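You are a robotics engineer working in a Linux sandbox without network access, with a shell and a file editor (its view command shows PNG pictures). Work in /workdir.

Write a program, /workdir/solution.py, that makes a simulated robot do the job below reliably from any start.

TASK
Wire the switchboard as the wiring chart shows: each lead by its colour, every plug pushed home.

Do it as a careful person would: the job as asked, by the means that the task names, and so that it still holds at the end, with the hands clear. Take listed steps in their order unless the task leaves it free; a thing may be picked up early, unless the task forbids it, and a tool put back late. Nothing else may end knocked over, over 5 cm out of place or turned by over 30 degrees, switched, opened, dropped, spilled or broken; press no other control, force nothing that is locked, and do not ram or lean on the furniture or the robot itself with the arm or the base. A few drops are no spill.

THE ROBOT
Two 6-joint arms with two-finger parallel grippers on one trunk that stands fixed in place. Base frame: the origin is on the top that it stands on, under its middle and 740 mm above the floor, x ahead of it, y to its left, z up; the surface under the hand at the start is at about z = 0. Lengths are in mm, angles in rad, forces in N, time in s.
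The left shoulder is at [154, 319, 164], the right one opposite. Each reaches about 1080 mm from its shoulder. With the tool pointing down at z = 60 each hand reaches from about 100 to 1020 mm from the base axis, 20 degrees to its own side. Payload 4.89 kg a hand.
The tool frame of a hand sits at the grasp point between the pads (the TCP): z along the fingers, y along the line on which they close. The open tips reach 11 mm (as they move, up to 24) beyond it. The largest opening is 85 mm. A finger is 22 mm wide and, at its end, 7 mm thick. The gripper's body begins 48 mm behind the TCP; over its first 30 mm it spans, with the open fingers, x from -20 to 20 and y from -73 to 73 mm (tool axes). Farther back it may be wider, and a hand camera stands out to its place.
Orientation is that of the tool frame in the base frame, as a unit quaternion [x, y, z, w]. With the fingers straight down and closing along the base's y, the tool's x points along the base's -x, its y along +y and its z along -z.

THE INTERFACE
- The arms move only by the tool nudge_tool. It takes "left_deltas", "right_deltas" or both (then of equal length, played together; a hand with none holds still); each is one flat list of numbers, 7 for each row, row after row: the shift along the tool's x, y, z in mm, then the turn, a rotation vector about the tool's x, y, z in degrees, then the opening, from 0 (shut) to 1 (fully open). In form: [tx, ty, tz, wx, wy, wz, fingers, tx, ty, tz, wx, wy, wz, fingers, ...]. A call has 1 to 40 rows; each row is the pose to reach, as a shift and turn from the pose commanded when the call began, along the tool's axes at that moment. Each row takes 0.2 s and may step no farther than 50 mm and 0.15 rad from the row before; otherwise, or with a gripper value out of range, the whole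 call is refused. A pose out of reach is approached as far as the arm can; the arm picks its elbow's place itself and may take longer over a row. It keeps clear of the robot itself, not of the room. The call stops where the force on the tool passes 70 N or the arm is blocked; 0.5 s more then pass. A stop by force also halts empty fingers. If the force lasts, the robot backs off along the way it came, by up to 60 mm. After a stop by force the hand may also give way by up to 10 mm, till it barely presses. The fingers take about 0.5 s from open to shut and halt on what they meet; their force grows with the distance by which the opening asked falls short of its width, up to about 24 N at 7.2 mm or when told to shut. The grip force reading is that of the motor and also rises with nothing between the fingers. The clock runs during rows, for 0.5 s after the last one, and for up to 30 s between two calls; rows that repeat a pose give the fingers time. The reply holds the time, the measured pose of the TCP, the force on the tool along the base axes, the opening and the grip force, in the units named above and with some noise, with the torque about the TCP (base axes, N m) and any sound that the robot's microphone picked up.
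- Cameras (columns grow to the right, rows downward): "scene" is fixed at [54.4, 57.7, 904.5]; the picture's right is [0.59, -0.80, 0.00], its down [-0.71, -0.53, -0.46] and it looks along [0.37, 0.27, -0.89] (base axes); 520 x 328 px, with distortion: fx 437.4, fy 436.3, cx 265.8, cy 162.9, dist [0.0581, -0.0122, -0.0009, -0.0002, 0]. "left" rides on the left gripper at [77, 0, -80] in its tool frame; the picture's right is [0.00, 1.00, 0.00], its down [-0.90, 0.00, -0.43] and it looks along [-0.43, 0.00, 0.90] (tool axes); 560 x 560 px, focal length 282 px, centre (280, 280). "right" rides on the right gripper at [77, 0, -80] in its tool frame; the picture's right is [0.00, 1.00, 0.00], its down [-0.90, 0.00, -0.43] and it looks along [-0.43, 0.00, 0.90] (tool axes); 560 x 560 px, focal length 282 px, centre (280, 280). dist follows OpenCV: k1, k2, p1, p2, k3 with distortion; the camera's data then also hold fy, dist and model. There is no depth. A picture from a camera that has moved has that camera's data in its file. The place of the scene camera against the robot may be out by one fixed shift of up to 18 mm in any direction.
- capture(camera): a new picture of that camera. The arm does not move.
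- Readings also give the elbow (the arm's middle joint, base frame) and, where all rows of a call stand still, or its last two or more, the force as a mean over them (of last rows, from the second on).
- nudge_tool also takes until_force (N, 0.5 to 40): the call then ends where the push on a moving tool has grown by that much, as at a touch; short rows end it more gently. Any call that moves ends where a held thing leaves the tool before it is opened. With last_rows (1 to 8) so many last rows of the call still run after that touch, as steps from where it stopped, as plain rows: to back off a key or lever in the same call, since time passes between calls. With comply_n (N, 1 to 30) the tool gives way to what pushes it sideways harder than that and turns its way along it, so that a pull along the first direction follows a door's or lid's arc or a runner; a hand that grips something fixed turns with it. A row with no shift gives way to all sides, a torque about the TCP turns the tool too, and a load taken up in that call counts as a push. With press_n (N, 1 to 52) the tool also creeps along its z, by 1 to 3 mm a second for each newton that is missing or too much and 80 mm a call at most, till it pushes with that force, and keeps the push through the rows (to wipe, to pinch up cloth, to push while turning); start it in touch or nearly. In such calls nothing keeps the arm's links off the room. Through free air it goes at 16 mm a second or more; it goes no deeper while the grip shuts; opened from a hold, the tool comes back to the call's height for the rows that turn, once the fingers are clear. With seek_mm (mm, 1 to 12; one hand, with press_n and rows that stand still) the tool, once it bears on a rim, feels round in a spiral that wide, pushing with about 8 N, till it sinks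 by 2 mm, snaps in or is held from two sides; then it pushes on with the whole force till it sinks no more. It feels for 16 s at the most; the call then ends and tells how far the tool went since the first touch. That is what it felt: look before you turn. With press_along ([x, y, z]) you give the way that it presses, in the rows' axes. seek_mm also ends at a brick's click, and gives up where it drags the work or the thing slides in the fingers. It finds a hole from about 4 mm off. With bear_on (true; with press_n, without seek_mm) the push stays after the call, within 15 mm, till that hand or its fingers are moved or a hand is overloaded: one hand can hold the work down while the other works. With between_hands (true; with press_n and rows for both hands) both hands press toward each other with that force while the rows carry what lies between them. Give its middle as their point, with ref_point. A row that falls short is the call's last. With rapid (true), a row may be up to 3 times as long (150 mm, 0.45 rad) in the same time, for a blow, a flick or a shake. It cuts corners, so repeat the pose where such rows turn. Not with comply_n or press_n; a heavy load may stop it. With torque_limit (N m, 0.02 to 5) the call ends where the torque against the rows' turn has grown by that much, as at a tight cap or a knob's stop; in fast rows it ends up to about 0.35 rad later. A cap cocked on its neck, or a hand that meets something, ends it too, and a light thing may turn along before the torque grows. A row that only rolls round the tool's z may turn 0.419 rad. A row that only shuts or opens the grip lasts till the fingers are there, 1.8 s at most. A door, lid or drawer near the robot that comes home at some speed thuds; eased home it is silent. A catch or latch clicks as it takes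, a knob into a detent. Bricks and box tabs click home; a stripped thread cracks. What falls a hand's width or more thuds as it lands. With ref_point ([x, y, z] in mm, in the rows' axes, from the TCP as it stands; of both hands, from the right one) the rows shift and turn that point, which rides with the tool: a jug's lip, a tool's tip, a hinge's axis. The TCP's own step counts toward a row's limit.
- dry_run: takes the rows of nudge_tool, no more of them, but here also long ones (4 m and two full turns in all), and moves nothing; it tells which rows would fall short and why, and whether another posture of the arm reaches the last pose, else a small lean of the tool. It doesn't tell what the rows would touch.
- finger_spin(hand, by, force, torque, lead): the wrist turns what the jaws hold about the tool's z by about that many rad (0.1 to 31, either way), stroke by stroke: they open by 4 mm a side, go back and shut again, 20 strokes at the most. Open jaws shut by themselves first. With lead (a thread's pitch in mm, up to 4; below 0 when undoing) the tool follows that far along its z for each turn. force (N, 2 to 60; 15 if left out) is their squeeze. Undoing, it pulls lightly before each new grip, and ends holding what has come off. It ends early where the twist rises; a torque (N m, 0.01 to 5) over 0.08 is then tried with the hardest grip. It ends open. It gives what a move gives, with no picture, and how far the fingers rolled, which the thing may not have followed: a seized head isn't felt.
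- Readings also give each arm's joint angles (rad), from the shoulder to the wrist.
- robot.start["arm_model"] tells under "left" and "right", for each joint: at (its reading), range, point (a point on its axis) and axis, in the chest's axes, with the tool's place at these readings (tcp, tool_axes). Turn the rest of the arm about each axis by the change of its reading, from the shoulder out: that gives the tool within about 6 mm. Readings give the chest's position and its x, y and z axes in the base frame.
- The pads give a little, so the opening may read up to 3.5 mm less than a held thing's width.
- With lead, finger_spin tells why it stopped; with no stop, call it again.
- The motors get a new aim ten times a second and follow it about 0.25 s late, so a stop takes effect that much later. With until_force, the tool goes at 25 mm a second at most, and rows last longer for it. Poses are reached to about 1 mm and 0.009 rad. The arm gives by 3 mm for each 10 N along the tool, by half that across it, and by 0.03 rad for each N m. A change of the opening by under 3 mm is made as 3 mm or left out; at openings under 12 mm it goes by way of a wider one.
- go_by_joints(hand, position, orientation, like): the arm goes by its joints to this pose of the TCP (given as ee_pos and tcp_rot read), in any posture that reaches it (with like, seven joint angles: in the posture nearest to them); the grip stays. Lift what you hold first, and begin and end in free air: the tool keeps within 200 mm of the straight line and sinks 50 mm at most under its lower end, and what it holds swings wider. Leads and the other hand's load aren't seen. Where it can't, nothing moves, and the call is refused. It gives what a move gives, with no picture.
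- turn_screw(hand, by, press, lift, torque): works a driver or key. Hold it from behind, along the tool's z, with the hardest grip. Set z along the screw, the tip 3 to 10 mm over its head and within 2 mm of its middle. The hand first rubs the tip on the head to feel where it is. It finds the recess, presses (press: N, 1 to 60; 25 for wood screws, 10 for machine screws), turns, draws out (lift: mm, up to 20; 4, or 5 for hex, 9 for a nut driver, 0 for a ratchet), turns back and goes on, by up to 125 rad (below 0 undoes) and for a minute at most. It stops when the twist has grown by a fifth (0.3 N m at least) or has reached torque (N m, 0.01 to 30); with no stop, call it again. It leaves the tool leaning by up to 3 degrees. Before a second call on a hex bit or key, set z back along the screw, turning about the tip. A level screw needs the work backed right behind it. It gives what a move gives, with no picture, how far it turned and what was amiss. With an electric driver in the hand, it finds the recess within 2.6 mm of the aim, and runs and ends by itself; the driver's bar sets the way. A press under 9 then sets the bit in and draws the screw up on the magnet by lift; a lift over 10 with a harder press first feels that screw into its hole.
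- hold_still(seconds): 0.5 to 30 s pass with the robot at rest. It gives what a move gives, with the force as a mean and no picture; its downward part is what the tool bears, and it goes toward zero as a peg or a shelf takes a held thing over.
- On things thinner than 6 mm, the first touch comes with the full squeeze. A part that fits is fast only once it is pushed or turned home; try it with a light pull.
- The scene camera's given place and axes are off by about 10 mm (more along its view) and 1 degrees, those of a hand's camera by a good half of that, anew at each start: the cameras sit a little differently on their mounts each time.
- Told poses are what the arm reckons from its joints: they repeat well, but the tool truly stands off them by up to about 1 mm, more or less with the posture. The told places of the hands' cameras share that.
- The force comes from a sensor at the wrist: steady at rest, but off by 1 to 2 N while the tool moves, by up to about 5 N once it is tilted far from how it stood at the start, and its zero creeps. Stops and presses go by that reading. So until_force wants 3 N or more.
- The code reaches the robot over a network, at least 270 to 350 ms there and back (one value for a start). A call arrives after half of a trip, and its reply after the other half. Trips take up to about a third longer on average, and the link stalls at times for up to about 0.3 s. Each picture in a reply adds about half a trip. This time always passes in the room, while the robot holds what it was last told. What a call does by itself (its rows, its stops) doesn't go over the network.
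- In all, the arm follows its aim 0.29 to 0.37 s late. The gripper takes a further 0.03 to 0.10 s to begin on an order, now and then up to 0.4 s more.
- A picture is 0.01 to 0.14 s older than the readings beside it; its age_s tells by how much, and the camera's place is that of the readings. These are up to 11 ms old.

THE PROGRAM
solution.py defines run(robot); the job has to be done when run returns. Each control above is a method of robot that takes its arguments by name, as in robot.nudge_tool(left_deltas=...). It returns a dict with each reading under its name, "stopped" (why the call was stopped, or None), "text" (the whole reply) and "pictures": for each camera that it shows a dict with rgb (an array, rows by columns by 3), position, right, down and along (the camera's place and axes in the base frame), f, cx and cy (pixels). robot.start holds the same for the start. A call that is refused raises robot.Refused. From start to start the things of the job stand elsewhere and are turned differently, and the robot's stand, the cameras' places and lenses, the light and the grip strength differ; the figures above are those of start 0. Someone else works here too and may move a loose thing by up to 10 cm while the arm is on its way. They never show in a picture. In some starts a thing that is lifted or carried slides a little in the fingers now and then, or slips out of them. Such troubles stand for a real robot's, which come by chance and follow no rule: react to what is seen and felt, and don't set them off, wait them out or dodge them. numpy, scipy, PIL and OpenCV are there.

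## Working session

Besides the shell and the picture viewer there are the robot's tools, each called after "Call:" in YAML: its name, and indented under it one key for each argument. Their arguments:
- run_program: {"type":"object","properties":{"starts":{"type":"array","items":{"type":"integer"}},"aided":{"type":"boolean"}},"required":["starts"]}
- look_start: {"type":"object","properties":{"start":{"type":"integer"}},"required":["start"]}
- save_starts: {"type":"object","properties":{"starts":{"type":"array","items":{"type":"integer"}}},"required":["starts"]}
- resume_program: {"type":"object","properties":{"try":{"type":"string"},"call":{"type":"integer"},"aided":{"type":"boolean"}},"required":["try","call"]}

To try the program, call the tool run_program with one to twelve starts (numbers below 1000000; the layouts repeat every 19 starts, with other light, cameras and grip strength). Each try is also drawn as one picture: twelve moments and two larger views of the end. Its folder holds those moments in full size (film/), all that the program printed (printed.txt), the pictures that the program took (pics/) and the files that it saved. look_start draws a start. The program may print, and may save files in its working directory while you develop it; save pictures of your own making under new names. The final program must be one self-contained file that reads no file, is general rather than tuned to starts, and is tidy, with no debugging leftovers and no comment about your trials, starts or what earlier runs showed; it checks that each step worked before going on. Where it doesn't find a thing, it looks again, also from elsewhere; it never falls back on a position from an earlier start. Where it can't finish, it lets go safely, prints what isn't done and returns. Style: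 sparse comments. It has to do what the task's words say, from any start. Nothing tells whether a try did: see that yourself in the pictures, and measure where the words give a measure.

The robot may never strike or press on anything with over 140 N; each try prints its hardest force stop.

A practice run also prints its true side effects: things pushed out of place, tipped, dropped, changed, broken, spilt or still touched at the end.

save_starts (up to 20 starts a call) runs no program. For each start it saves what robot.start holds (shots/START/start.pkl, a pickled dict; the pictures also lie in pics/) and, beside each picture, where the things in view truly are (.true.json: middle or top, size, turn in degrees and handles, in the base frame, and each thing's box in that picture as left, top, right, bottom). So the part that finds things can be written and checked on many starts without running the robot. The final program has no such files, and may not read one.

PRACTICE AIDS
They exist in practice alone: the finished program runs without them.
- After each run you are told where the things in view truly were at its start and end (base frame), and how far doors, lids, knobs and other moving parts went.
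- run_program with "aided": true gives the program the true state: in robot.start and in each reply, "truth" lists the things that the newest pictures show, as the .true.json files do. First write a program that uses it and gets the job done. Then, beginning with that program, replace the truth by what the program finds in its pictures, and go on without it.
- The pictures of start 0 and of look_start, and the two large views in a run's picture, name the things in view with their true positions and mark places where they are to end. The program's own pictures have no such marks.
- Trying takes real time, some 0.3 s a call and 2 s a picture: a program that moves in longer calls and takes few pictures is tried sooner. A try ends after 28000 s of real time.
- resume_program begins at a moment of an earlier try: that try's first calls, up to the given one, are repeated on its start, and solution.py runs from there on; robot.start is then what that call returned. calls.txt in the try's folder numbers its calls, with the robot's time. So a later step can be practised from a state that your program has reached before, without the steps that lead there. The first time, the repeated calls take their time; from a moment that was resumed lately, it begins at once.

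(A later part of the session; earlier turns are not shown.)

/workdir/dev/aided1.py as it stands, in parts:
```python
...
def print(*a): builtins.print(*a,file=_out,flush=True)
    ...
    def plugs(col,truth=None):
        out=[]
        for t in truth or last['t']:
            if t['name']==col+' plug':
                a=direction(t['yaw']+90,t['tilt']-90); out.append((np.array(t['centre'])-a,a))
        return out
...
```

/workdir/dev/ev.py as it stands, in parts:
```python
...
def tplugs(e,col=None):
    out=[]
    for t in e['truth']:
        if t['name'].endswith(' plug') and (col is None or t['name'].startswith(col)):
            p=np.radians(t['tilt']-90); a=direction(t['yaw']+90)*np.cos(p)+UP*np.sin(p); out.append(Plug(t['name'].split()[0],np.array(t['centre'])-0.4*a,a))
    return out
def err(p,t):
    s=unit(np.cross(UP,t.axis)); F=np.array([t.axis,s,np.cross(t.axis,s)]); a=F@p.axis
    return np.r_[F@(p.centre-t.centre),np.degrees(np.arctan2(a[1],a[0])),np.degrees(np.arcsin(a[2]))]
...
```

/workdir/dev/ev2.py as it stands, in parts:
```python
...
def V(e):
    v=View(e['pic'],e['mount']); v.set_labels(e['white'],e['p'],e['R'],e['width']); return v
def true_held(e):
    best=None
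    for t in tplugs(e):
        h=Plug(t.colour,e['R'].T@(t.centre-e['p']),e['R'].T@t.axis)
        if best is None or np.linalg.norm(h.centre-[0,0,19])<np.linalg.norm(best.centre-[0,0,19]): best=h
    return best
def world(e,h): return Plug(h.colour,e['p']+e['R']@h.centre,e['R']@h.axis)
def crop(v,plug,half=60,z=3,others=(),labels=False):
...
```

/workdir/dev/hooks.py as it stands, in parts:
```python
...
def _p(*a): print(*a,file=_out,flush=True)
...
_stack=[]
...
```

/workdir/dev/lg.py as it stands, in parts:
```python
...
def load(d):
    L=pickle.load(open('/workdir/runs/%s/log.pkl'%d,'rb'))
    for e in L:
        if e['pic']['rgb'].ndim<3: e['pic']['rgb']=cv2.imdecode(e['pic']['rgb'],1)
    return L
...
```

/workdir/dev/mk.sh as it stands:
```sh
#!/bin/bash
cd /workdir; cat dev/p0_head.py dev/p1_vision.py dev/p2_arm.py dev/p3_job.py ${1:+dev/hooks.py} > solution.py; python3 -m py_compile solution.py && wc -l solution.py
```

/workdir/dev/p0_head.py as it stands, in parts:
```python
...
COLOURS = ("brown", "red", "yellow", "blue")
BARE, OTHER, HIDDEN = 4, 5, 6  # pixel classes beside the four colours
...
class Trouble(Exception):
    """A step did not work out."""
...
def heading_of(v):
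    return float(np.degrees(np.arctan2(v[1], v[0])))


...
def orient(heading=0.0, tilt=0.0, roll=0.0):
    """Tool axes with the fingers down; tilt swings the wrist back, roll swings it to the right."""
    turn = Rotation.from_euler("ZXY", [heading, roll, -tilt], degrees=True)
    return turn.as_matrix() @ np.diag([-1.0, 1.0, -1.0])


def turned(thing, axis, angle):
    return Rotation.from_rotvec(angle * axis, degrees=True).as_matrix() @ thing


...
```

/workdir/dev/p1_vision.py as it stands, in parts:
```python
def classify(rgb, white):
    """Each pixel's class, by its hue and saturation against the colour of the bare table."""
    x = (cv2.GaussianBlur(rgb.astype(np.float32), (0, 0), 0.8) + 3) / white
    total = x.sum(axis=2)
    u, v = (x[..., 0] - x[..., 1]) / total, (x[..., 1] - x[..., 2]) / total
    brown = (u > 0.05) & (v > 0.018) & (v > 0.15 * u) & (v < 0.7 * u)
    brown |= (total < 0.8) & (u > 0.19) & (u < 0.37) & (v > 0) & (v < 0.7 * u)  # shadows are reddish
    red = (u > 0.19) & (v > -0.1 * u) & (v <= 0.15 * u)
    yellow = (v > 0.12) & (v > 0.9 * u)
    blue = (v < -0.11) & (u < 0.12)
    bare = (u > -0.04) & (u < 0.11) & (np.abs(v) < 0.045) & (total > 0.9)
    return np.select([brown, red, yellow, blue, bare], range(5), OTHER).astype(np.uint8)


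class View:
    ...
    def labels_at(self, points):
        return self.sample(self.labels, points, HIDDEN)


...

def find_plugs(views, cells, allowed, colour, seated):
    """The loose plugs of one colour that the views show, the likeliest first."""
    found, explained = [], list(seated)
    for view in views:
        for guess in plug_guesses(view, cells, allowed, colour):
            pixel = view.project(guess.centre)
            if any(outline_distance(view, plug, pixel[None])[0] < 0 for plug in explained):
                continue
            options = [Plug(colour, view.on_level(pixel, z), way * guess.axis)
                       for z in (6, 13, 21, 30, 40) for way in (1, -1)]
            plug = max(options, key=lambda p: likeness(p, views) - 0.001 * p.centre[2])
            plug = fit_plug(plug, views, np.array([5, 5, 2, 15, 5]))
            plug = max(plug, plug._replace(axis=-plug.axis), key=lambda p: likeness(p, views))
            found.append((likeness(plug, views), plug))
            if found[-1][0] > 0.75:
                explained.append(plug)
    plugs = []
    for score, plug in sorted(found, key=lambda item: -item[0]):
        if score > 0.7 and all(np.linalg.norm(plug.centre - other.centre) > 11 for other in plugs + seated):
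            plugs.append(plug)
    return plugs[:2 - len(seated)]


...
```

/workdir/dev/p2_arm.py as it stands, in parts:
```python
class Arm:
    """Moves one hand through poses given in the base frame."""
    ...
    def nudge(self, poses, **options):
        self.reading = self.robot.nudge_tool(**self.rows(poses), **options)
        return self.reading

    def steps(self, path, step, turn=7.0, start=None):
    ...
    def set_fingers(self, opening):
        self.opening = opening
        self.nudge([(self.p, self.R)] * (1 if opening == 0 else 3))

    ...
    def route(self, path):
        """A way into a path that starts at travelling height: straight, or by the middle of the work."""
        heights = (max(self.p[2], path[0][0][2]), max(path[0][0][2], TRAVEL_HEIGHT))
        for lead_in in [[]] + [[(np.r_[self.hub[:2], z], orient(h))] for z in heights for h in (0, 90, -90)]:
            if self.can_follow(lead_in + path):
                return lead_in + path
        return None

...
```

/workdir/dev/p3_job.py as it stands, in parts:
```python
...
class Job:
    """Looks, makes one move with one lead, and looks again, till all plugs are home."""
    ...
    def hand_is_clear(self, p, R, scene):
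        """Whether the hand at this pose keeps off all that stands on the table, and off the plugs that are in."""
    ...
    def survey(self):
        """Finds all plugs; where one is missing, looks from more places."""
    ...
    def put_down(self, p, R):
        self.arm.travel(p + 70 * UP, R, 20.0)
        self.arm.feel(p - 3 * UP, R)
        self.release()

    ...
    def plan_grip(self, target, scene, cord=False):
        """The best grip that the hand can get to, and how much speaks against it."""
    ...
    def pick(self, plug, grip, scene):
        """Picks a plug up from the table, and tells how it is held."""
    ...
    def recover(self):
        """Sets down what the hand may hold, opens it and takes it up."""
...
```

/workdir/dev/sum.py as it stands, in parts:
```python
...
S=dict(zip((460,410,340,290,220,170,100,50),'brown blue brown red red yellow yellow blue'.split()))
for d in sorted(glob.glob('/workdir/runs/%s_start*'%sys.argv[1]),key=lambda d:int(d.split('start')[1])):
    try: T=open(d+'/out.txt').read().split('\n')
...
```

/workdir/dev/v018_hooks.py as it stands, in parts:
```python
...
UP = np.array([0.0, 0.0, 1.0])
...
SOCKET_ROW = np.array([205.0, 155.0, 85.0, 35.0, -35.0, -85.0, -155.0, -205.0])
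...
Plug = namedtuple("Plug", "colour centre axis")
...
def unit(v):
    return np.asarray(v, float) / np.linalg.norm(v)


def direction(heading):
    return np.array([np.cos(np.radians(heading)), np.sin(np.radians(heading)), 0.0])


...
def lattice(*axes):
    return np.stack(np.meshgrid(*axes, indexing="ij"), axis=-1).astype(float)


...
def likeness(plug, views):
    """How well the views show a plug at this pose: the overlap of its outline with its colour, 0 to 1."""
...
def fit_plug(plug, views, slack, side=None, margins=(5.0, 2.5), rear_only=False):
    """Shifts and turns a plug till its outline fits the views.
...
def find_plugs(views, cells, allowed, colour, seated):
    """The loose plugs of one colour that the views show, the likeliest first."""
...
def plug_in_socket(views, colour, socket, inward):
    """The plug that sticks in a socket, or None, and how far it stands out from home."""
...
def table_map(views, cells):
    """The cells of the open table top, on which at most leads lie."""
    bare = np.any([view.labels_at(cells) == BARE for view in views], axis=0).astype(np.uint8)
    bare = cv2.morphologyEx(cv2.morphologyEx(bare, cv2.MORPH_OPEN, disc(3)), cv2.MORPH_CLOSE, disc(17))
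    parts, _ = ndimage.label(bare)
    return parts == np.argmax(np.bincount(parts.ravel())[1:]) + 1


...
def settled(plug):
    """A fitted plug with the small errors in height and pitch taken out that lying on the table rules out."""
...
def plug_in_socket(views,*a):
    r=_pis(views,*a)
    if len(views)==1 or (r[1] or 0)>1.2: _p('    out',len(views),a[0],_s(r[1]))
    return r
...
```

```bash
cd /workdir && nproc && cat > dev/t7.py <<'E'
import sys,glob; exec(open('/workdir/dev/ev2.py').read())
from multiprocessing import Pool
cells=lattice(430+np.arange(-420,140,2),255+np.arange(-440,380,2),[0])[:,:,0]
W='brown blue brown red red yellow yellow blue'.split(); Y=(460,410,340,290,220,170,100,50)
def one(d):
    L=load(d.split('/')[-1]); out=[]
    import re; m=re.search(r'sockets \[(.*?)\] \[(.*?)\]',open(d+'/out.txt').read()); s0,s7=[np.array(x.split(),float) for x in m.groups()]
    S=s0+np.outer((205-SOCKET_ROW)/410,s7-s0); inward=np.cross(unit(s0-s7),UP)
    table=table_map([V(e) for e in L if e['tag']=='map_table'],cells)&(cells[...,0]<421); allowed=ndimage.binary_dilation(table,iterations=4)&(cells[...,1]<556)
    groups=[];g=[]
    for e in L+[dict(tag='')]:
        if e['tag']=='survey': g.append(e)
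        elif g: groups.append(g[:3]); g=[]
    for g in groups:
        views=[V(e) for e in g]; T=[]
        for e in g:
            for t in tplugs(e,'brown'):
                if all(np.linalg.norm(t.centre-o.centre)>5 for o in T): T.append(t)
        seated=[]
        for k in (0,2):
            tr=[t for t in T if np.linalg.norm(t.centre-[414,Y[k],36])<8]
            p,o=plug_in_socket(views,'brown',S[k],inward)
            if p: seated.append(p)
            if bool(p)!=bool(tr): out.append(('seatmiss',d[-12:],g[0]['time'],k,bool(p)))
            elif p: out.append(('out',d[-12:],g[0]['time'],o-(416.6-tr[0].centre[0]),likeness(p,views)))
        if len(seated)<2:
            F=[settled(p) for p in find_plugs(views,cells,allowed,'brown',seated)]
            for t in T:
                if t.centre[2]<25:
                    f=[p for p in F if np.linalg.norm(p.centre-t.centre)<8]
                    out.append(('loose',d[-12:],g[0]['time'],err(f[0],t),likeness(f[0],views)) if f else ('loosemiss',d[-12:],g[0]['time'],t.centre))
            out+=[('false',d[-12:],g[0]['time'],p.centre) for p in F if all(np.linalg.norm(p.centre-t.centre)>8 for t in T)]
    for e in L:
        if e['tag']=='holds':
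            h=true_held(e)
            if h.colour=='brown' and np.linalg.norm(h.centre)<40:
                if h.axis[0]>0: h=h._replace(axis=-h.axis)
                v=V(e); plug=world(e,h); seen=fit_plug(plug,[v],np.array([3,0.3,0.01,0.1,0.1]),e['R'][:,1]); out.append(('holds',d[-12:],e['time'],np.linalg.norm(seen.centre-plug.centre),likeness(seen,[v])))
    return out
R=sum(Pool(8).map(one,sorted(glob.glob('/workdir/runs/01[3-8]_start*'))),[])
np.set_printoptions(precision=2)
for r in R:
    if r[0] in('seatmiss','loosemiss','false') and not(r[1].startswith('16_') or '016' in r[1]): print(r)
o=np.array([r[3:] for r in R if r[0]=='out']); print('out',len(o),np.percentile(o[:,0],[0,1,50,95,99,100]),np.percentile(o[:,1],[0,1,5,50]))
o=np.array([r[3:] for r in R if r[0]=='holds']); print('holds',len(o),np.percentile(o[:,0],[50,95,99,100]),np.percentile(o[:,1],[0,1,5,50]))
o=np.array([np.r_[r[3],r[4]] for r in R if r[0]=='loose']); o=o[np.abs(o[:,3])<90]; print('loose',len(o),np.percentile(np.abs(o[:,:5]),[50,99],axis=0),np.percentile(o[:,5],[0,1,5,50]))
E
time OMP_NUM_THREADS=1 python3 dev/t7.py
```

```text
2
('loosemiss', '/014_start10', 136.3, array([260.6 , 122.03,  18.  ]))
('loosemiss', '/014_start10', 233.7, array([265.7 , 119.74,   6.  ]))
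('loosemiss', '/014_start10', 328.4, array([265.7 , 119.74,   6.  ]))
('loosemiss', '/014_start10', 420.9, array([265.7 , 119.74,   6.  ]))
('loosemiss', '/014_start10', 499.3, array([265.7 , 119.74,   6.  ]))
('loosemiss', '015_start102', 95.0, array([249.69, 150.74,   6.  ]))
out 302 [-3.55 -2.27 -0.32  2.05  5.72  7.3 ] [0.66 0.67 0.72 0.79]
holds 204 [0.92 1.89 2.72 6.01] [0.68 0.8  0.86 0.94]
loose 849 [[0.68 0.62 0.64 0.56 0.55]
 [2.23 1.89 3.49 3.23 6.91]] [0.7  0.71 0.8  0.9 ]
real	4m54.543s
user	9m20.717s
sys	0m4.959s
```

```bash
cd /workdir && python3 - <<'E'
s=open('dev/p1_vision.py').read()
s=s.replace('''    brown = (u > 0.05) & (v > 0.018) & (v > 0.15 * u) & (v < 0.7 * u)
    brown |= (total < 0.8) & (u > 0.19) & (u < 0.37) & (v > 0) & (v < 0.7 * u)  # shadows are reddish
''','''    shadow = np.clip(0.19 - 0.07 * total, 0.05, 0.135)  # the deeper a shadow, the redder it is
    brown = (u > shadow) & (v > 0.018) & (v > 0.15 * u) & (v < 0.7 * u)
    brown |= (total < 0.8) & (u > 0.19) & (u < 0.37) & (v > 0) & (v < 0.7 * u)
''')
open('dev/p1_vision.py','w').write(s)
E
sed -i 's/Pool(8)/Pool(2)/' dev/t7.py; time OMP_NUM_THREADS=1 python3 dev/t7.py
```

```text
('loosemiss', '/014_start10', 136.3, array([265.7 , 119.74,   6.  ]))
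('loosemiss', '/014_start10', 233.7, array([265.7 , 119.74,   6.  ]))
('loosemiss', '/014_start10', 328.4, array([265.7 , 119.74,   6.  ]))
('loosemiss', '/014_start10', 420.9, array([265.7 , 119.74,   6.  ]))
('loosemiss', '/014_start10', 499.3, array([265.7 , 119.74,   6.  ]))
('loosemiss', '015_start102', 95.0, array([249.69, 150.74,   6.  ]))
('loosemiss', '015_start102', 144.1, array([249.69, 150.74,   6.  ]))
('loosemiss', '015_start102', 194.2, array([249.69, 150.74,   6.  ]))
('loosemiss', '015_start102', 237.0, array([249.69, 150.74,   6.  ]))
('loosemiss', '015_start102', 282.4, array([249.69, 150.74,   6.  ]))
('loosemiss', '015_start102', 324.4, array([249.69, 150.74,   6.  ]))
('loosemiss', '/015_start26', 95.4, array([241.71, 158.72,   6.01]))
('loosemiss', '/015_start26', 145.5, array([241.72, 158.72,   6.01]))
('loosemiss', '/015_start26', 191.8, array([241.72, 158.72,   6.01]))
('loosemiss', '/015_start26', 283.3, array([241.72, 158.72,   6.01]))
('loosemiss', '/015_start26', 325.9, array([241.72, 158.72,   6.  ]))
('loosemiss', '/015_start47', 222.9, array([261.61, 195.93,   7.01]))
('false', '/015_start47', 222.9, array([396.48, -97.05,   6.3 ]))
('loosemiss', '/015_start47', 354.0, array([262.61, 195.93,   7.01]))
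('false', '/015_start47', 354.0, array([398.46, -98.7 ,   6.28]))
('loosemiss', '/017_start45', 429.1, array([393.84, 359.63,   7.  ]))
('false', '/017_start45', 429.1, array([397.27, -97.39,   6.23]))
('loosemiss', '/018_start64', 385.5, array([325.75, 350.31,   7.02]))
('false', '/018_start64', 385.5, array([397.44, -96.2 ,   6.33]))
out 302 [-4.67 -3.28 -1.61 -0.42  0.21  0.46] [0.72 0.78 0.81 0.85]
holds 204 [1.07 2.18 2.74 5.9 ] [0.58 0.74 0.83 0.92]
loose 834 [[0.74 0.56 0.64 0.52 0.64]
 [2.12 1.9  3.36 3.28 8.26]] [0.7  0.74 0.78 0.84]
real	4m28.570s
user	8m12.473s
sys	0m4.344s
```

```bash
cd /workdir && python3 - <<'E'
s=open('dev/p1_vision.py').read()
s=s.replace('''    shadow = np.clip(0.19 - 0.07 * total, 0.05, 0.135)  # the deeper a shadow, the redder it is
    brown = (u > shadow) &''','''    shadow = cv2.medianBlur(np.clip(1000 * u, 0, 90).astype(np.uint8), 71) / 1000  # shadows are reddish
    brown = (u > np.maximum(shadow + 0.035, 0.05)) &''')
open('dev/p1_vision.py','w').write(s)
E
time OMP_NUM_THREADS=1 python3 dev/t7.py
```

```text
('loosemiss', '/014_start10', 136.3, array([260.6 , 122.03,  18.  ]))
('loosemiss', '/014_start10', 233.7, array([260.6 , 122.03,  17.99]))
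('loosemiss', '/014_start10', 328.4, array([265.7 , 119.74,   6.  ]))
('loosemiss', '/014_start10', 420.9, array([265.7 , 119.74,   6.  ]))
('loosemiss', '/014_start10', 499.3, array([265.7 , 119.74,   6.  ]))
('loosemiss', '015_start102', 95.0, array([249.69, 150.74,   6.  ]))
('loosemiss', '/015_start26', 145.5, array([241.72, 158.72,   6.01]))
('false', '/015_start26', 145.5, array([380.92, -84.55,  30.05]))
('loosemiss', '/017_start45', 429.1, array([393.84, 359.63,   7.  ]))
('false', '/017_start45', 429.1, array([396.92, -97.32,   6.23]))
('loosemiss', '/017_start45', 571.3, array([395.84, 357.63,   7.  ]))
('false', '/017_start45', 571.3, array([397.15, -96.73,   6.33]))
('loosemiss', '/017_start45', 602.4, array([395.84, 357.63,   7.  ]))
('false', '/017_start45', 602.4, array([397.61, -97.47,   6.36]))
out 302 [-3.55 -2.27 -0.32  1.4   2.14  4.53] [0.73 0.76 0.8  0.84]
holds 204 [0.96 2.06 2.31 2.61] [0.62 0.77 0.86 0.94]
loose 845 [[0.68 0.62 0.65 0.54 0.56]
 [2.24 1.89 3.49 3.15 5.58]] [0.7  0.72 0.81 0.9 ]
real	5m4.010s
user	9m16.405s
sys	0m5.681s
```

```bash
cd /workdir && cat > dev/t8.py <<'E'
import sys,glob; exec(open('/workdir/dev/ev2.py').read())
cells=lattice(430+np.arange(-420,140,2),255+np.arange(-440,380,2),[0])[:,:,0]
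L=load('017_start45'); E=[e for e in L if e['tag']=='survey' and 425<e['time']<436]
table=table_map([V(e) for e in L if e['tag']=='map_table'],cells)&(cells[...,0]<421)
pl=Plug('brown',np.array([396.9,-97.3,6.2]),np.array([1.,0,0]))
e=min(E,key=lambda e:e['p'][1]); v=V(e)
a=crop(v,pl,70,3); b=crop(v,pl,70,3,labels=True)
t=cv2.cvtColor(table.astype(np.uint8)*255,cv2.COLOR_GRAY2BGR); cv2.circle(t,(int((-97+185)/2),int((397-10)/2)),4,(0,0,255),1); t=cv2.resize(t,None,fx=1.5,fy=1.5)
pl2=Plug('brown',np.array([393.84, 359.63,   7. ]),direction(67)); e2=max(E,key=lambda e:e['p'][1]); v2=V(e2)
cv2.imwrite('/workdir/v/show.png',np.hstack([a,b,t[:420],crop(v2,pl2,70,3)]))
E
python3 dev/t8.py
```

```text
(no output)
```

View /workdir/v/show.png

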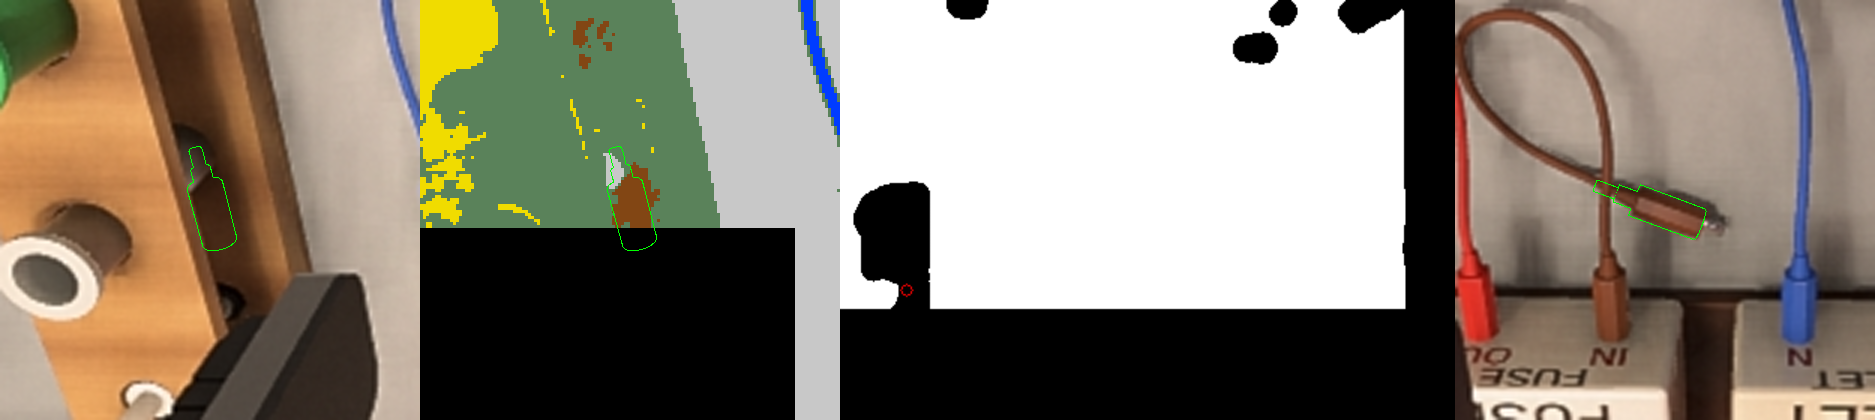

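```bash
cd /workdir && python3 - <<'E'
s=open('dev/p1_vision.py').read()
s=s.replace('''def find_plugs(views''','''def lies_on_table(plug, views):
    """Whether bare table shows around a plug."""
    ring = plug.centre + 18 * np.array([direction(heading) for heading in range(0, 360, 10)])
    labels = np.concatenate([view.labels_at(ring) for view in views])
    return 2 * np.count_nonzero(labels == BARE) > np.count_nonzero(labels == OTHER)


def find_plugs(views''')
s=s.replace('''        if score > 0.7 and all(np.linalg.norm(plug.centre - other.centre) > 11 for other in plugs + seated):
            plugs.append(plug)''','''        apart = all(np.linalg.norm(plug.centre - other.centre) > 11 for other in plugs + seated)
        if score > 0.7 and apart and lies_on_table(plug, views):
            plugs.append(plug)''')
open('dev/p1_vision.py','w').write(s)
open('dev/mk.sh','w').write('''#!/bin/bash
# mk.sh [h [stress-file]]
cd /workdir; cat dev/p0_head.py dev/p1_vision.py dev/p2_arm.py dev/p3_job.py ${1:+dev/hooks.py} ${2:+dev/$2.py} > solution.py; python3 -m py_compile solution.py && wc -l solution.py
''')
open('dev/shuffle.py','w').write('''

# ---- development only: shuffle the leads before the job ----
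_map=Job.map_table
def _map2(self):
    _map(self); arm=self.arm
    rng=np.random.default_rng(int(self.robot.start['pictures']['left']['rgb'].sum()))
    for colour in rng.choice(COLOURS,2,replace=False):
        try:
            scene=self.survey(); plugs=[p for p in scene.loose if p.colour==colour]
            d=direction(rng.uniform(0,360))*rng.uniform(40,100); turn=rng.uniform(-35,35); mid=np.mean([p.centre for p in plugs],axis=0)
            goals=[mid+d+turned(p.centre-mid,UP,turn*(colour!='blue')) for p in plugs]
            shift=np.zeros(3)
            for g in goals: shift+=np.clip(g+shift,[270,0,0],[395,500,99])-(g+shift)
            for p0,g in sorted(zip(plugs,goals),key=lambda t:-t[0].centre@d):
                scene=self.survey(); plug=min((p for p in scene.loose if p.colour==colour),key=lambda p:np.linalg.norm(p.centre-p0.centre))
                grip,_=self.plan_grip(plug,scene); held=self.pick(plug,grip,scene)
                for roll in (0,10,20):
                    R=orient(heading_of(p0.axis)+turn,0,roll); p=g+shift-R@held.centre; p[2]=30
                    if self.hand_is_clear(p,R,scene) and arm.route([(p+70*UP,R),(p,R)]): break
                else: R=arm.R; p=arm.p-60*UP
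                self.put_down(p,R)
        except (Trouble,self.robot.Refused) as e: self.recover()
    self.misses.clear(); _p('SHUFFLED t%.0f'%arm.reading['time'])
Job.map_table=_map2
''')
open('dev/slips.py','w').write('''

# ---- development only: let held plugs fall or slide now and then ----
_follow=Arm.follow; _rng=[None]; _left=[3]
def _f2(self,path,step=35.0):
    if _rng[0] is None: _rng[0]=np.random.default_rng(int(self.robot.start['pictures']['left']['rgb'].sum()))
    rng=_rng[0]
    if self.opening==0 and self.width>5 and _left[0] and self.p[2]>60 and rng.random()<0.22:
        _left[0]-=1
        poses=self.steps(path,step); n=rng.integers(1,len(poses)+1); _follow(self,poses[:n][:40],step)
        _p('!! FORCED DROP',self.p,_stack[-1:])
        self.set_fingers(20.0); self.nudge([(self.p,self.R)]*3); self.set_fingers(0.0)
        raise Trouble('dropped')
    return _follow(self,path,step)
Arm.follow=_f2
''')
E
dev/mk.sh h shuffle
```

```text
1304 solution.py
```

Call:
run_program:
  starts: [38,40,41,42,43,44,46,48]
  aided: true

```text
start 38: the program ran to its end; ended at 741 s after 511 calls; force stops 0; side effects: none; picture: runs/019_start38/film.png
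truly, at the start (base frame, mm): brown lead middle [267.0, 139.0, 3.0]; brown plug middle [345.0, 158.0, 6.0], turned -101.0 degrees; brown plug middle [331.0, 91.0, 6.0], turned -101.0 degrees; red lead middle [274.0, 415.0, 3.0]; red plug middle [353.0, 418.0, 6.0], turned -113.0 degrees; red plug middle [327.0, 356.0, 6.0], turned -113.0 degrees; yellow lead middle [295.0, 226.0, 3.0]; yellow plug middle [347.0, 286.0, 6.0], turned -66.0 degrees; yellow plug middle [375.0, 224.0, 6.0], turned -66.0 degrees; blue lead middle [215.0, 264.0, 2.0]; blue plug middle [316.0, 502.0, 6.0], turned -84.0 degrees; blue plug middle [367.0, 55.0, 6.0], turned -83.0 degrees; pump plunger middle [430.0, -95.0, 60.0], turned -90.0 degrees; pump barrel middle [360.0, -95.0, 52.0], turned -90.0 degrees; dip tube middle [285.0, -95.0, 57.0], turned -90.0 degrees; starch bottle middle [310.0, -245.0, 64.0], turned -90.0 degrees
truly, at the end (base frame, mm): brown lead middle [349.0, 401.0, 27.0]; brown plug middle [417.0, 340.0, 36.0], turned -90.0 degrees; red lead middle [346.0, 254.0, 24.0]; red plug middle [417.0, 290.0, 36.0], turned -90.0 degrees; red plug middle [417.0, 220.0, 36.0], turned -90.0 degrees; yellow lead middle [346.0, 134.0, 25.0]; yellow plug middle [417.0, 170.0, 36.0], turned -90.0 degrees; yellow plug middle [417.0, 100.0, 36.0], turned -90.0 degrees; blue lead middle [267.0, 239.0, 11.0]; blue plug middle [417.0, 410.0, 36.0], turned -90.0 degrees; blue plug middle [417.0, 50.0, 36.0], turned -90.0 degrees; dip tube middle [285.0, -95.0, 57.0], turned -90.0 degrees; pump barrel middle [360.0, -95.0, 52.0], turned -90.0 degrees; pump plunger middle [430.0, -95.0, 60.0], turned -90.0 degrees; starch bottle middle [310.0, -245.0, 64.0], turned -90.0 degrees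; spray head middle [445.0, -300.0, 25.0], turned -90.0 degrees

start 40: the program ran to its end; ended at 767 s after 513 calls; force stops 0; side effects: none; picture: runs/019_start40/film.png
truly, at the start (base frame, mm): brown lead middle [302.0, 117.0, 3.0]; brown plug middle [369.0, 160.0, 6.0], turned -82.0 degrees; brown plug middle [378.0, 93.0, 6.0], turned -82.0 degrees; red lead middle [280.0, 335.0, 3.0]; red plug middle [316.0, 406.0, 6.0], turned -52.0 degrees; red plug middle [357.0, 352.0, 6.0], turned -52.0 degrees; yellow lead middle [261.0, 244.0, 3.0]; yellow plug middle [327.0, 289.0, 6.0], turned -81.0 degrees; yellow plug middle [338.0, 222.0, 6.0], turned -81.0 degrees; blue lead middle [203.0, 304.0, 2.0]; blue plug middle [364.0, 506.0, 6.0], turned -99.0 degrees; blue plug middle [295.0, 62.0, 6.0], turned -99.0 degrees; pump plunger middle [430.0, -95.0, 60.0], turned -90.0 degrees; pump barrel middle [360.0, -95.0, 52.0], turned -90.0 degrees; dip tube middle [285.0, -95.0, 57.0], turned -90.0 degrees; starch bottle middle [310.0, -245.0, 64.0], turned -90.0 degrees
truly, at the end (base frame, mm): brown lead middle [349.0, 401.0, 26.0]; brown plug middle [417.0, 460.0, 36.0], turned -90.0 degrees; brown plug middle [417.0, 340.0, 36.0], turned -90.0 degrees; red lead middle [345.0, 254.0, 28.0]; red plug middle [417.0, 290.0, 36.0], turned -91.0 degrees; yellow lead middle [346.0, 134.0, 25.0]; yellow plug middle [417.0, 170.0, 36.0], turned -90.0 degrees; yellow plug middle [417.0, 100.0, 36.0], turned -90.0 degrees; blue lead middle [267.0, 239.0, 10.0]; blue plug middle [417.0, 410.0, 36.0], turned -90.0 degrees; blue plug middle [417.0, 50.0, 36.0], turned -90.0 degrees; dip tube middle [285.0, -95.0, 57.0], turned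 -90.0 degrees; pump barrel middle [360.0, -95.0, 52.0], turned -90.0 degrees; pump plunger middle [430.0, -95.0, 60.0], turned -90.0 degrees; starch bottle middle [310.0, -245.0, 64.0], turned -90.0 degrees; thumb button middle [210.0, -185.0, 14.0], turned -90.0 degrees

start 41: the program ran to its end; ended at 792 s after 536 calls; force stops 0; side effects: none; picture: runs/019_start41/film.png
truly, at the start (base frame, mm): brown lead middle [251.0, 96.0, 6.0]; brown plug middle [305.0, 148.0, 6.0], turned -72.0 degrees; brown plug middle [326.0, 108.0, 6.0], turned -57.0 degrees; red lead middle [282.0, 352.0, 3.0]; red plug middle [344.0, 401.0, 6.0], turned -77.0 degrees; red plug middle [360.0, 335.0, 6.0], turned -77.0 degrees; yellow lead middle [289.0, 227.0, 3.0]; yellow plug middle [352.0, 275.0, 6.0], turned -78.0 degrees; yellow plug middle [366.0, 209.0, 6.0], turned -78.0 degrees; blue lead middle [249.0, 272.0, 2.0]; blue plug middle [375.0, 499.0, 6.0], turned -90.0 degrees; blue plug middle [379.0, 49.0, 6.0], turned -87.0 degrees; pump plunger middle [430.0, -95.0, 60.0], turned -90.0 degrees; wiring chart middle [638.0, 255.0, 132.0], turned -90.0 degrees; pump barrel middle [360.0, -95.0, 52.0], turned -90.0 degrees; dip tube middle [285.0, -95.0, 57.0], turned -90.0 degrees
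truly, at the end (base frame, mm): brown lead middle [349.0, 401.0, 27.0]; brown plug middle [417.0, 460.0, 36.0], turned -90.0 degrees; brown plug middle [417.0, 340.0, 36.0], turned -90.0 degrees; red lead middle [346.0, 255.0, 27.0]; red plug middle [417.0, 290.0, 36.0], turned -90.0 degrees; red plug middle [417.0, 220.0, 36.0], turned -91.0 degrees; yellow lead middle [345.0, 134.0, 27.0]; yellow plug middle [417.0, 170.0, 36.0], turned -90.0 degrees; yellow plug middle [417.0, 100.0, 36.0], turned -90.0 degrees; blue lead middle [269.0, 244.0, 11.0]; blue plug middle [417.0, 410.0, 36.0], turned -90.0 degrees; blue plug middle [417.0, 50.0, 36.0], turned -90.0 degrees; dip tube middle [285.0, -95.0, 57.0], turned -90.0 degrees; pump barrel middle [360.0, -95.0, 52.0], turned -90.0 degrees; pump plunger middle [430.0, -95.0, 60.0], turned -90.0 degrees; starch bottle middle [310.0, -245.0, 64.0], turned -90.0 degrees

start 42: the program ran to its end; ended at 789 s after 517 calls; force stops 0; side effects: none; picture: runs/019_start42/film.png
truly, at the start (base frame, mm): brown lead middle [253.0, 119.0, 5.0]; brown plug middle [307.0, 177.0, 6.0], turned -67.0 degrees; brown plug middle [332.0, 116.0, 6.0], turned -66.0 degrees; red lead middle [301.0, 376.0, 3.0]; red plug middle [379.0, 390.0, 6.0], turned -105.0 degrees; red plug middle [361.0, 324.0, 6.0], turned -105.0 degrees; yellow lead middle [316.0, 257.0, 3.0]; yellow plug middle [389.0, 288.0, 6.0], turned -92.0 degrees; yellow plug middle [386.0, 220.0, 6.0], turned -92.0 degrees; blue lead middle [259.0, 279.0, 2.0]; blue plug middle [396.0, 499.0, 6.0], turned -92.0 degrees; blue plug middle [378.0, 49.0, 6.0], turned -92.0 degrees; pump plunger middle [430.0, -95.0, 60.0], turned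 -90.0 degrees; pump barrel middle [360.0, -95.0, 52.0], turned -90.0 degrees; dip tube middle [285.0, -95.0, 57.0], turned -90.0 degrees; starch bottle middle [310.0, -245.0, 64.0], turned -90.0 degrees
truly, at the end (base frame, mm): brown lead middle [349.0, 401.0, 27.0]; brown plug middle [417.0, 460.0, 36.0], turned -90.0 degrees; brown plug middle [417.0, 340.0, 36.0], turned -90.0 degrees; red lead middle [345.0, 255.0, 29.0]; red plug middle [417.0, 290.0, 36.0], turned -90.0 degrees; red plug middle [417.0, 220.0, 36.0], turned -90.0 degrees; yellow lead middle [346.0, 135.0, 26.0]; yellow plug middle [417.0, 170.0, 36.0], turned -90.0 degrees; yellow plug middle [417.0, 100.0, 36.0], turned -90.0 degrees; blue lead middle [268.0, 242.0, 10.0]; blue plug middle [417.0, 410.0, 36.0], turned -90.0 degrees; blue plug middle [417.0, 50.0, 36.0], turned -90.0 degrees; dip tube middle [285.0, -95.0, 57.0], turned -90.0 degrees; pump barrel middle [360.0, -95.0, 52.0], turned -90.0 degrees; pump plunger middle [430.0, -95.0, 60.0], turned -90.0 degrees; starch bottle middle [310.0, -245.0, 64.0], turned -90.0 degrees

start 43: the program ran to its end; ended at 714 s after 523 calls; force stops 0; side effects: none; picture: runs/019_start43/film.png
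truly, at the start (base frame, mm): brown lead middle [268.0, 147.0, 3.0]; brown plug middle [337.0, 186.0, 6.0], turned -86.0 degrees; brown plug middle [342.0, 118.0, 6.0], turned -86.0 degrees; red lead middle [293.0, 384.0, 3.0]; red plug middle [367.0, 414.0, 6.0], turned -93.0 degrees; red plug middle [364.0, 346.0, 6.0], turned -93.0 degrees; yellow lead middle [258.0, 262.0, 3.0]; yellow plug middle [321.0, 310.0, 6.0], turned -78.0 degrees; yellow plug middle [335.0, 244.0, 6.0], turned -78.0 degrees; blue lead middle [222.0, 245.0, 2.0]; blue plug middle [311.0, 488.0, 6.0], turned -80.0 degrees; blue plug middle [386.0, 45.0, 6.0], turned -80.0 degrees; pump plunger middle [430.0, -95.0, 60.0], turned -90.0 degrees; pump barrel middle [360.0, -95.0, 52.0], turned -90.0 degrees; dip tube middle [285.0, -95.0, 57.0], turned -90.0 degrees; starch bottle middle [310.0, -245.0, 64.0], turned -90.0 degrees
truly, at the end (base frame, mm): brown lead middle [349.0, 401.0, 28.0]; brown plug middle [417.0, 340.0, 36.0], turned -90.0 degrees; red lead middle [345.0, 255.0, 29.0]; red plug middle [417.0, 290.0, 36.0], turned -90.0 degrees; red plug middle [417.0, 220.0, 36.0], turned -90.0 degrees; yellow lead middle [345.0, 135.0, 29.0]; yellow plug middle [417.0, 170.0, 36.0], turned -90.0 degrees; yellow plug middle [417.0, 100.0, 36.0], turned -90.0 degrees; blue lead middle [267.0, 235.0, 11.0]; blue plug middle [417.0, 410.0, 36.0], turned -90.0 degrees; blue plug middle [417.0, 50.0, 36.0], turned -90.0 degrees; dip tube middle [285.0, -95.0, 57.0], turned -90.0 degrees; pump barrel middle [360.0, -95.0, 52.0], turned -90.0 degrees; pump plunger middle [430.0, -95.0, 60.0], turned -90.0 degrees; starch bottle middle [310.0, -245.0, 64.0], turned -90.0 degrees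; spray head middle [445.0, -299.0, 25.0], turned -90.0 degrees

start 44: the program ran to its end; ended at 807 s after 543 calls; force stops 0; side effects: none; picture: runs/019_start44/film.png
truly, at the start (base frame, mm): brown lead middle [301.0, 60.0, 3.0]; brown plug middle [339.0, 130.0, 6.0], turned -54.0 degrees; brown plug middle [379.0, 75.0, 6.0], turned -54.0 degrees; red lead middle [286.0, 405.0, 3.0]; red plug middle [365.0, 418.0, 6.0], turned -106.0 degrees; red plug middle [346.0, 352.0, 6.0], turned -106.0 degrees; yellow lead middle [303.0, 210.0, 3.0]; yellow plug middle [371.0, 250.0, 6.0], turned -85.0 degrees; yellow plug middle [378.0, 182.0, 6.0], turned -85.0 degrees; blue lead middle [212.0, 222.0, 2.0]; blue plug middle [316.0, 459.0, 6.0], turned -84.0 degrees; blue plug middle [362.0, 11.0, 6.0], turned -84.0 degrees; pump plunger middle [430.0, -95.0, 60.0], turned -90.0 degrees; pump barrel middle [360.0, -95.0, 52.0], turned -90.0 degrees; dip tube middle [285.0, -95.0, 57.0], turned -90.0 degrees; starch bottle middle [310.0, -245.0, 64.0], turned -90.0 degrees
truly, at the end (base frame, mm): brown lead middle [349.0, 401.0, 27.0]; brown plug middle [417.0, 340.0, 36.0], turned -90.0 degrees; red lead middle [345.0, 255.0, 28.0]; red plug middle [417.0, 290.0, 36.0], turned -90.0 degrees; red plug middle [417.0, 220.0, 36.0], turned -90.0 degrees; yellow lead middle [345.0, 135.0, 28.0]; yellow plug middle [417.0, 170.0, 36.0], turned -90.0 degrees; yellow plug middle [417.0, 100.0, 36.0], turned -90.0 degrees; blue lead middle [267.0, 222.0, 10.0]; blue plug middle [417.0, 410.0, 36.0], turned -90.0 degrees; blue plug middle [417.0, 50.0, 36.0], turned -90.0 degrees; dip tube middle [285.0, -95.0, 57.0], turned -90.0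 degrees; pump barrel middle [360.0, -95.0, 52.0], turned -90.0 degrees; pump plunger middle [430.0, -95.0, 60.0], turned -90.0 degrees; starch bottle middle [310.0, -245.0, 64.0], turned -90.0 degrees; thumb button middle [210.0, -185.0, 14.0], turned -90.0 degrees

start 46: the program ran to its end; ended at 822 s after 543 calls; force stops 0; side effects: none; picture: runs/019_start46/film.png
truly, at the start (base frame, mm): brown lead middle [259.0, 173.0, 3.0]; brown plug middle [338.0, 185.0, 6.0], turned -107.0 degrees; brown plug middle [319.0, 120.0, 6.0], turned -107.0 degrees; red lead middle [291.0, 388.0, 3.0]; red plug middle [370.0, 393.0, 6.0], turned -112.0 degrees; red plug middle [345.0, 330.0, 6.0], turned -112.0 degrees; yellow lead middle [284.0, 267.0, 3.0]; yellow plug middle [360.0, 290.0, 6.0], turned -98.0 degrees; yellow plug middle [351.0, 223.0, 6.0], turned -98.0 degrees; blue lead middle [205.0, 232.0, 2.0]; blue plug middle [337.0, 455.0, 6.0], turned -91.0 degrees; blue plug middle [328.0, 5.0, 6.0], turned -91.0 degrees; pump barrel middle [360.0, -95.0, 52.0], turned -90.0 degrees; pump plunger middle [430.0, -95.0, 60.0], turned -90.0 degrees; dip tube middle [285.0, -95.0, 57.0], turned -90.0 degrees; wiring chart middle [643.0, 227.0, 132.0], turned -90.0 degrees
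truly, at the end (base frame, mm): brown lead middle [349.0, 400.0, 27.0]; brown plug middle [417.0, 340.0, 36.0], turned -90.0 degrees; red lead middle [346.0, 255.0, 27.0]; red plug middle [417.0, 290.0, 36.0], turned -90.0 degrees; red plug middle [417.0, 220.0, 36.0], turned -90.0 degrees; yellow lead middle [347.0, 141.0, 42.0]; yellow plug middle [417.0, 170.0, 36.0], turned -90.0 degrees; yellow plug middle [417.0, 100.0, 36.0], turned -90.0 degrees; blue lead middle [266.0, 230.0, 11.0]; blue plug middle [417.0, 410.0, 36.0], turned -90.0 degrees; blue plug middle [417.0, 50.0, 36.0], turned -90.0 degrees; dip tube middle [285.0, -95.0, 57.0], turned -90.0 degrees; pump barrel middle [360.0, -95.0, 52.0], turned -90.0 degrees; pump plunger middle [430.0, -95.0, 60.0], turned -90.0 degrees; starch bottle middle [310.0, -245.0, 64.0], turned -90.0 degrees; thumb button middle [210.0, -185.0, 14.0], turned -90.0 degrees

start 48: the program ran to its end; ended at 896 s after 576 calls; force stops 0; side effects: none; picture: runs/019_start48/film.png
truly, at the start (base frame, mm): brown lead middle [284.0, 112.0, 3.0]; brown plug middle [355.0, 148.0, 6.0], turned -88.0 degrees; brown plug middle [357.0, 80.0, 6.0], turned -88.0 degrees; red lead middle [309.0, 391.0, 3.0]; red plug middle [388.0, 399.0, 6.0], turned -109.0 degrees; red plug middle [366.0, 335.0, 6.0], turned -109.0 degrees; yellow lead middle [265.0, 257.0, 3.0]; yellow plug middle [338.0, 289.0, 6.0], turned -91.0 degrees; yellow plug middle [337.0, 221.0, 6.0], turned -91.0 degrees; blue lead middle [238.0, 267.0, 2.0]; blue plug middle [389.0, 477.0, 6.0], turned -96.0 degrees; blue plug middle [340.0, 29.0, 6.0], turned -96.0 degrees; pump plunger middle [430.0, -95.0, 60.0], turned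 -90.0 degrees; pump barrel middle [360.0, -95.0, 52.0], turned -90.0 degrees; dip tube middle [285.0, -95.0, 57.0], turned -90.0 degrees; wiring chart middle [639.0, 218.0, 132.0], turned -89.0 degrees
truly, at the end (base frame, mm): brown lead middle [349.0, 401.0, 27.0]; brown plug middle [417.0, 340.0, 36.0], turned -90.0 degrees; red lead middle [346.0, 254.0, 26.0]; red plug middle [417.0, 290.0, 36.0], turned -90.0 degrees; red plug middle [417.0, 220.0, 36.0], turned -90.0 degrees; yellow lead middle [346.0, 135.0, 24.0]; yellow plug middle [417.0, 170.0, 36.0], turned -90.0 degrees; yellow plug middle [417.0, 100.0, 36.0], turned -90.0 degrees; blue lead middle [268.0, 243.0, 11.0]; blue plug middle [417.0, 410.0, 36.0], turned -90.0 degrees; blue plug middle [417.0, 50.0, 36.0], turned -90.0 degrees; dip tube middle [285.0, -95.0, 57.0], turned -90.0 degrees; pump barrel middle [360.0, -95.0, 52.0], turned -90.0 degrees; pump plunger middle [430.0, -95.0, 60.0], turned -90.0 degrees; starch bottle middle [310.0, -245.0, 64.0], turned -90.0 degrees; spray head middle [445.0, -299.0, 25.0], turned -90.0 degrees
```

```bash
cd /workdir && python3 dev/sum.py 019; cat > dev/t3b.py <<'E'
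import sys,glob,re; exec(open('/workdir/dev/ev2.py').read())
ims=[]
for d in sorted(glob.glob('/workdir/runs/%s_start*'%sys.argv[1])):
    t=float(re.search(r'SHUFFLED t(\d+)',open(d+'/out.txt').read()).group(1))
    L=load(d.split('/')[-1]); e=[e for e in L if e['tag']=='survey' and e['time']>t][1]
    im=cv2.resize(bgr(e)[0:340,:],None,fx=0.7,fy=0.7,interpolation=cv2.INTER_AREA); cv2.putText(im,d.split('start')[1],(3,14),0,0.5,(0,255,0),1); ims.append(im)
while len(ims)%4: ims.append(ims[0]*0)
cv2.imwrite('/workdir/v/show.png',np.vstack([np.hstack(ims[i:i+4]) for i in range(0,len(ims),4)]))
E
python3 dev/t3b.py 019; dev/mk.sh h slips
```

```text
== 019_start38 wire 8 park 0 again 7 cord 0 aside 0 seek 0 wide 0 ['END cpu 69 ']
== 019_start40 wire 8 park 1 again 7 cord 0 aside 0 seek 0 wide 0 ['END cpu 67 ']
== 019_start41 wire 8 park 1 again 7 cord 0 aside 0 seek 0 wide 0 ['END cpu 83 ']
== 019_start42 wire 8 park 1 again 7 cord 0 aside 0 seek 0 wide 0 ['END cpu 79 ']
== 019_start43 wire 8 park 0 again 7 cord 0 aside 0 seek 0 wide 0 ['END cpu 59 ']
== 019_start44 wire 8 park 1 again 7 cord 0 aside 0 seek 0 wide 0 ['END cpu 74 ']
== 019_start46 wire 9 park 1 again 7 cord 0 aside 0 seek 0 wide 0 ['END cpu 76 ']
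    14 !! close_on Trouble('a finger came down on something') [339.1 250.2  31.7] 17.6
    69 !!  heard: pop [382.4 220.4  52.5] ['start_over']
    73 hang_before 4->3 !! other socket
    78 start_over !! done
    92 hold err holds held(-2.7,17.5,t2) TRUE held(-4.7,16.6,t6) w12.1
    98 hold err holds held(-2.7,17.5,t2) TRUE held(-4.2,16.2,t7) w12.1
    101 rock !! True
== 019_start48 wire 8 park 1 again 8 cord 0 aside 0 seek 0 wide 2 ['END cpu 117']
    82 hold err holds held(-2.3,17.7,t2) TRUE held(-3.9,16.8,t6) w12.0
    88 hold err holds held(-2.3,17.7,t2) TRUE held(-3.0,16.8,t6) w12.0
    94 rock !! False
1294 solution.py
```

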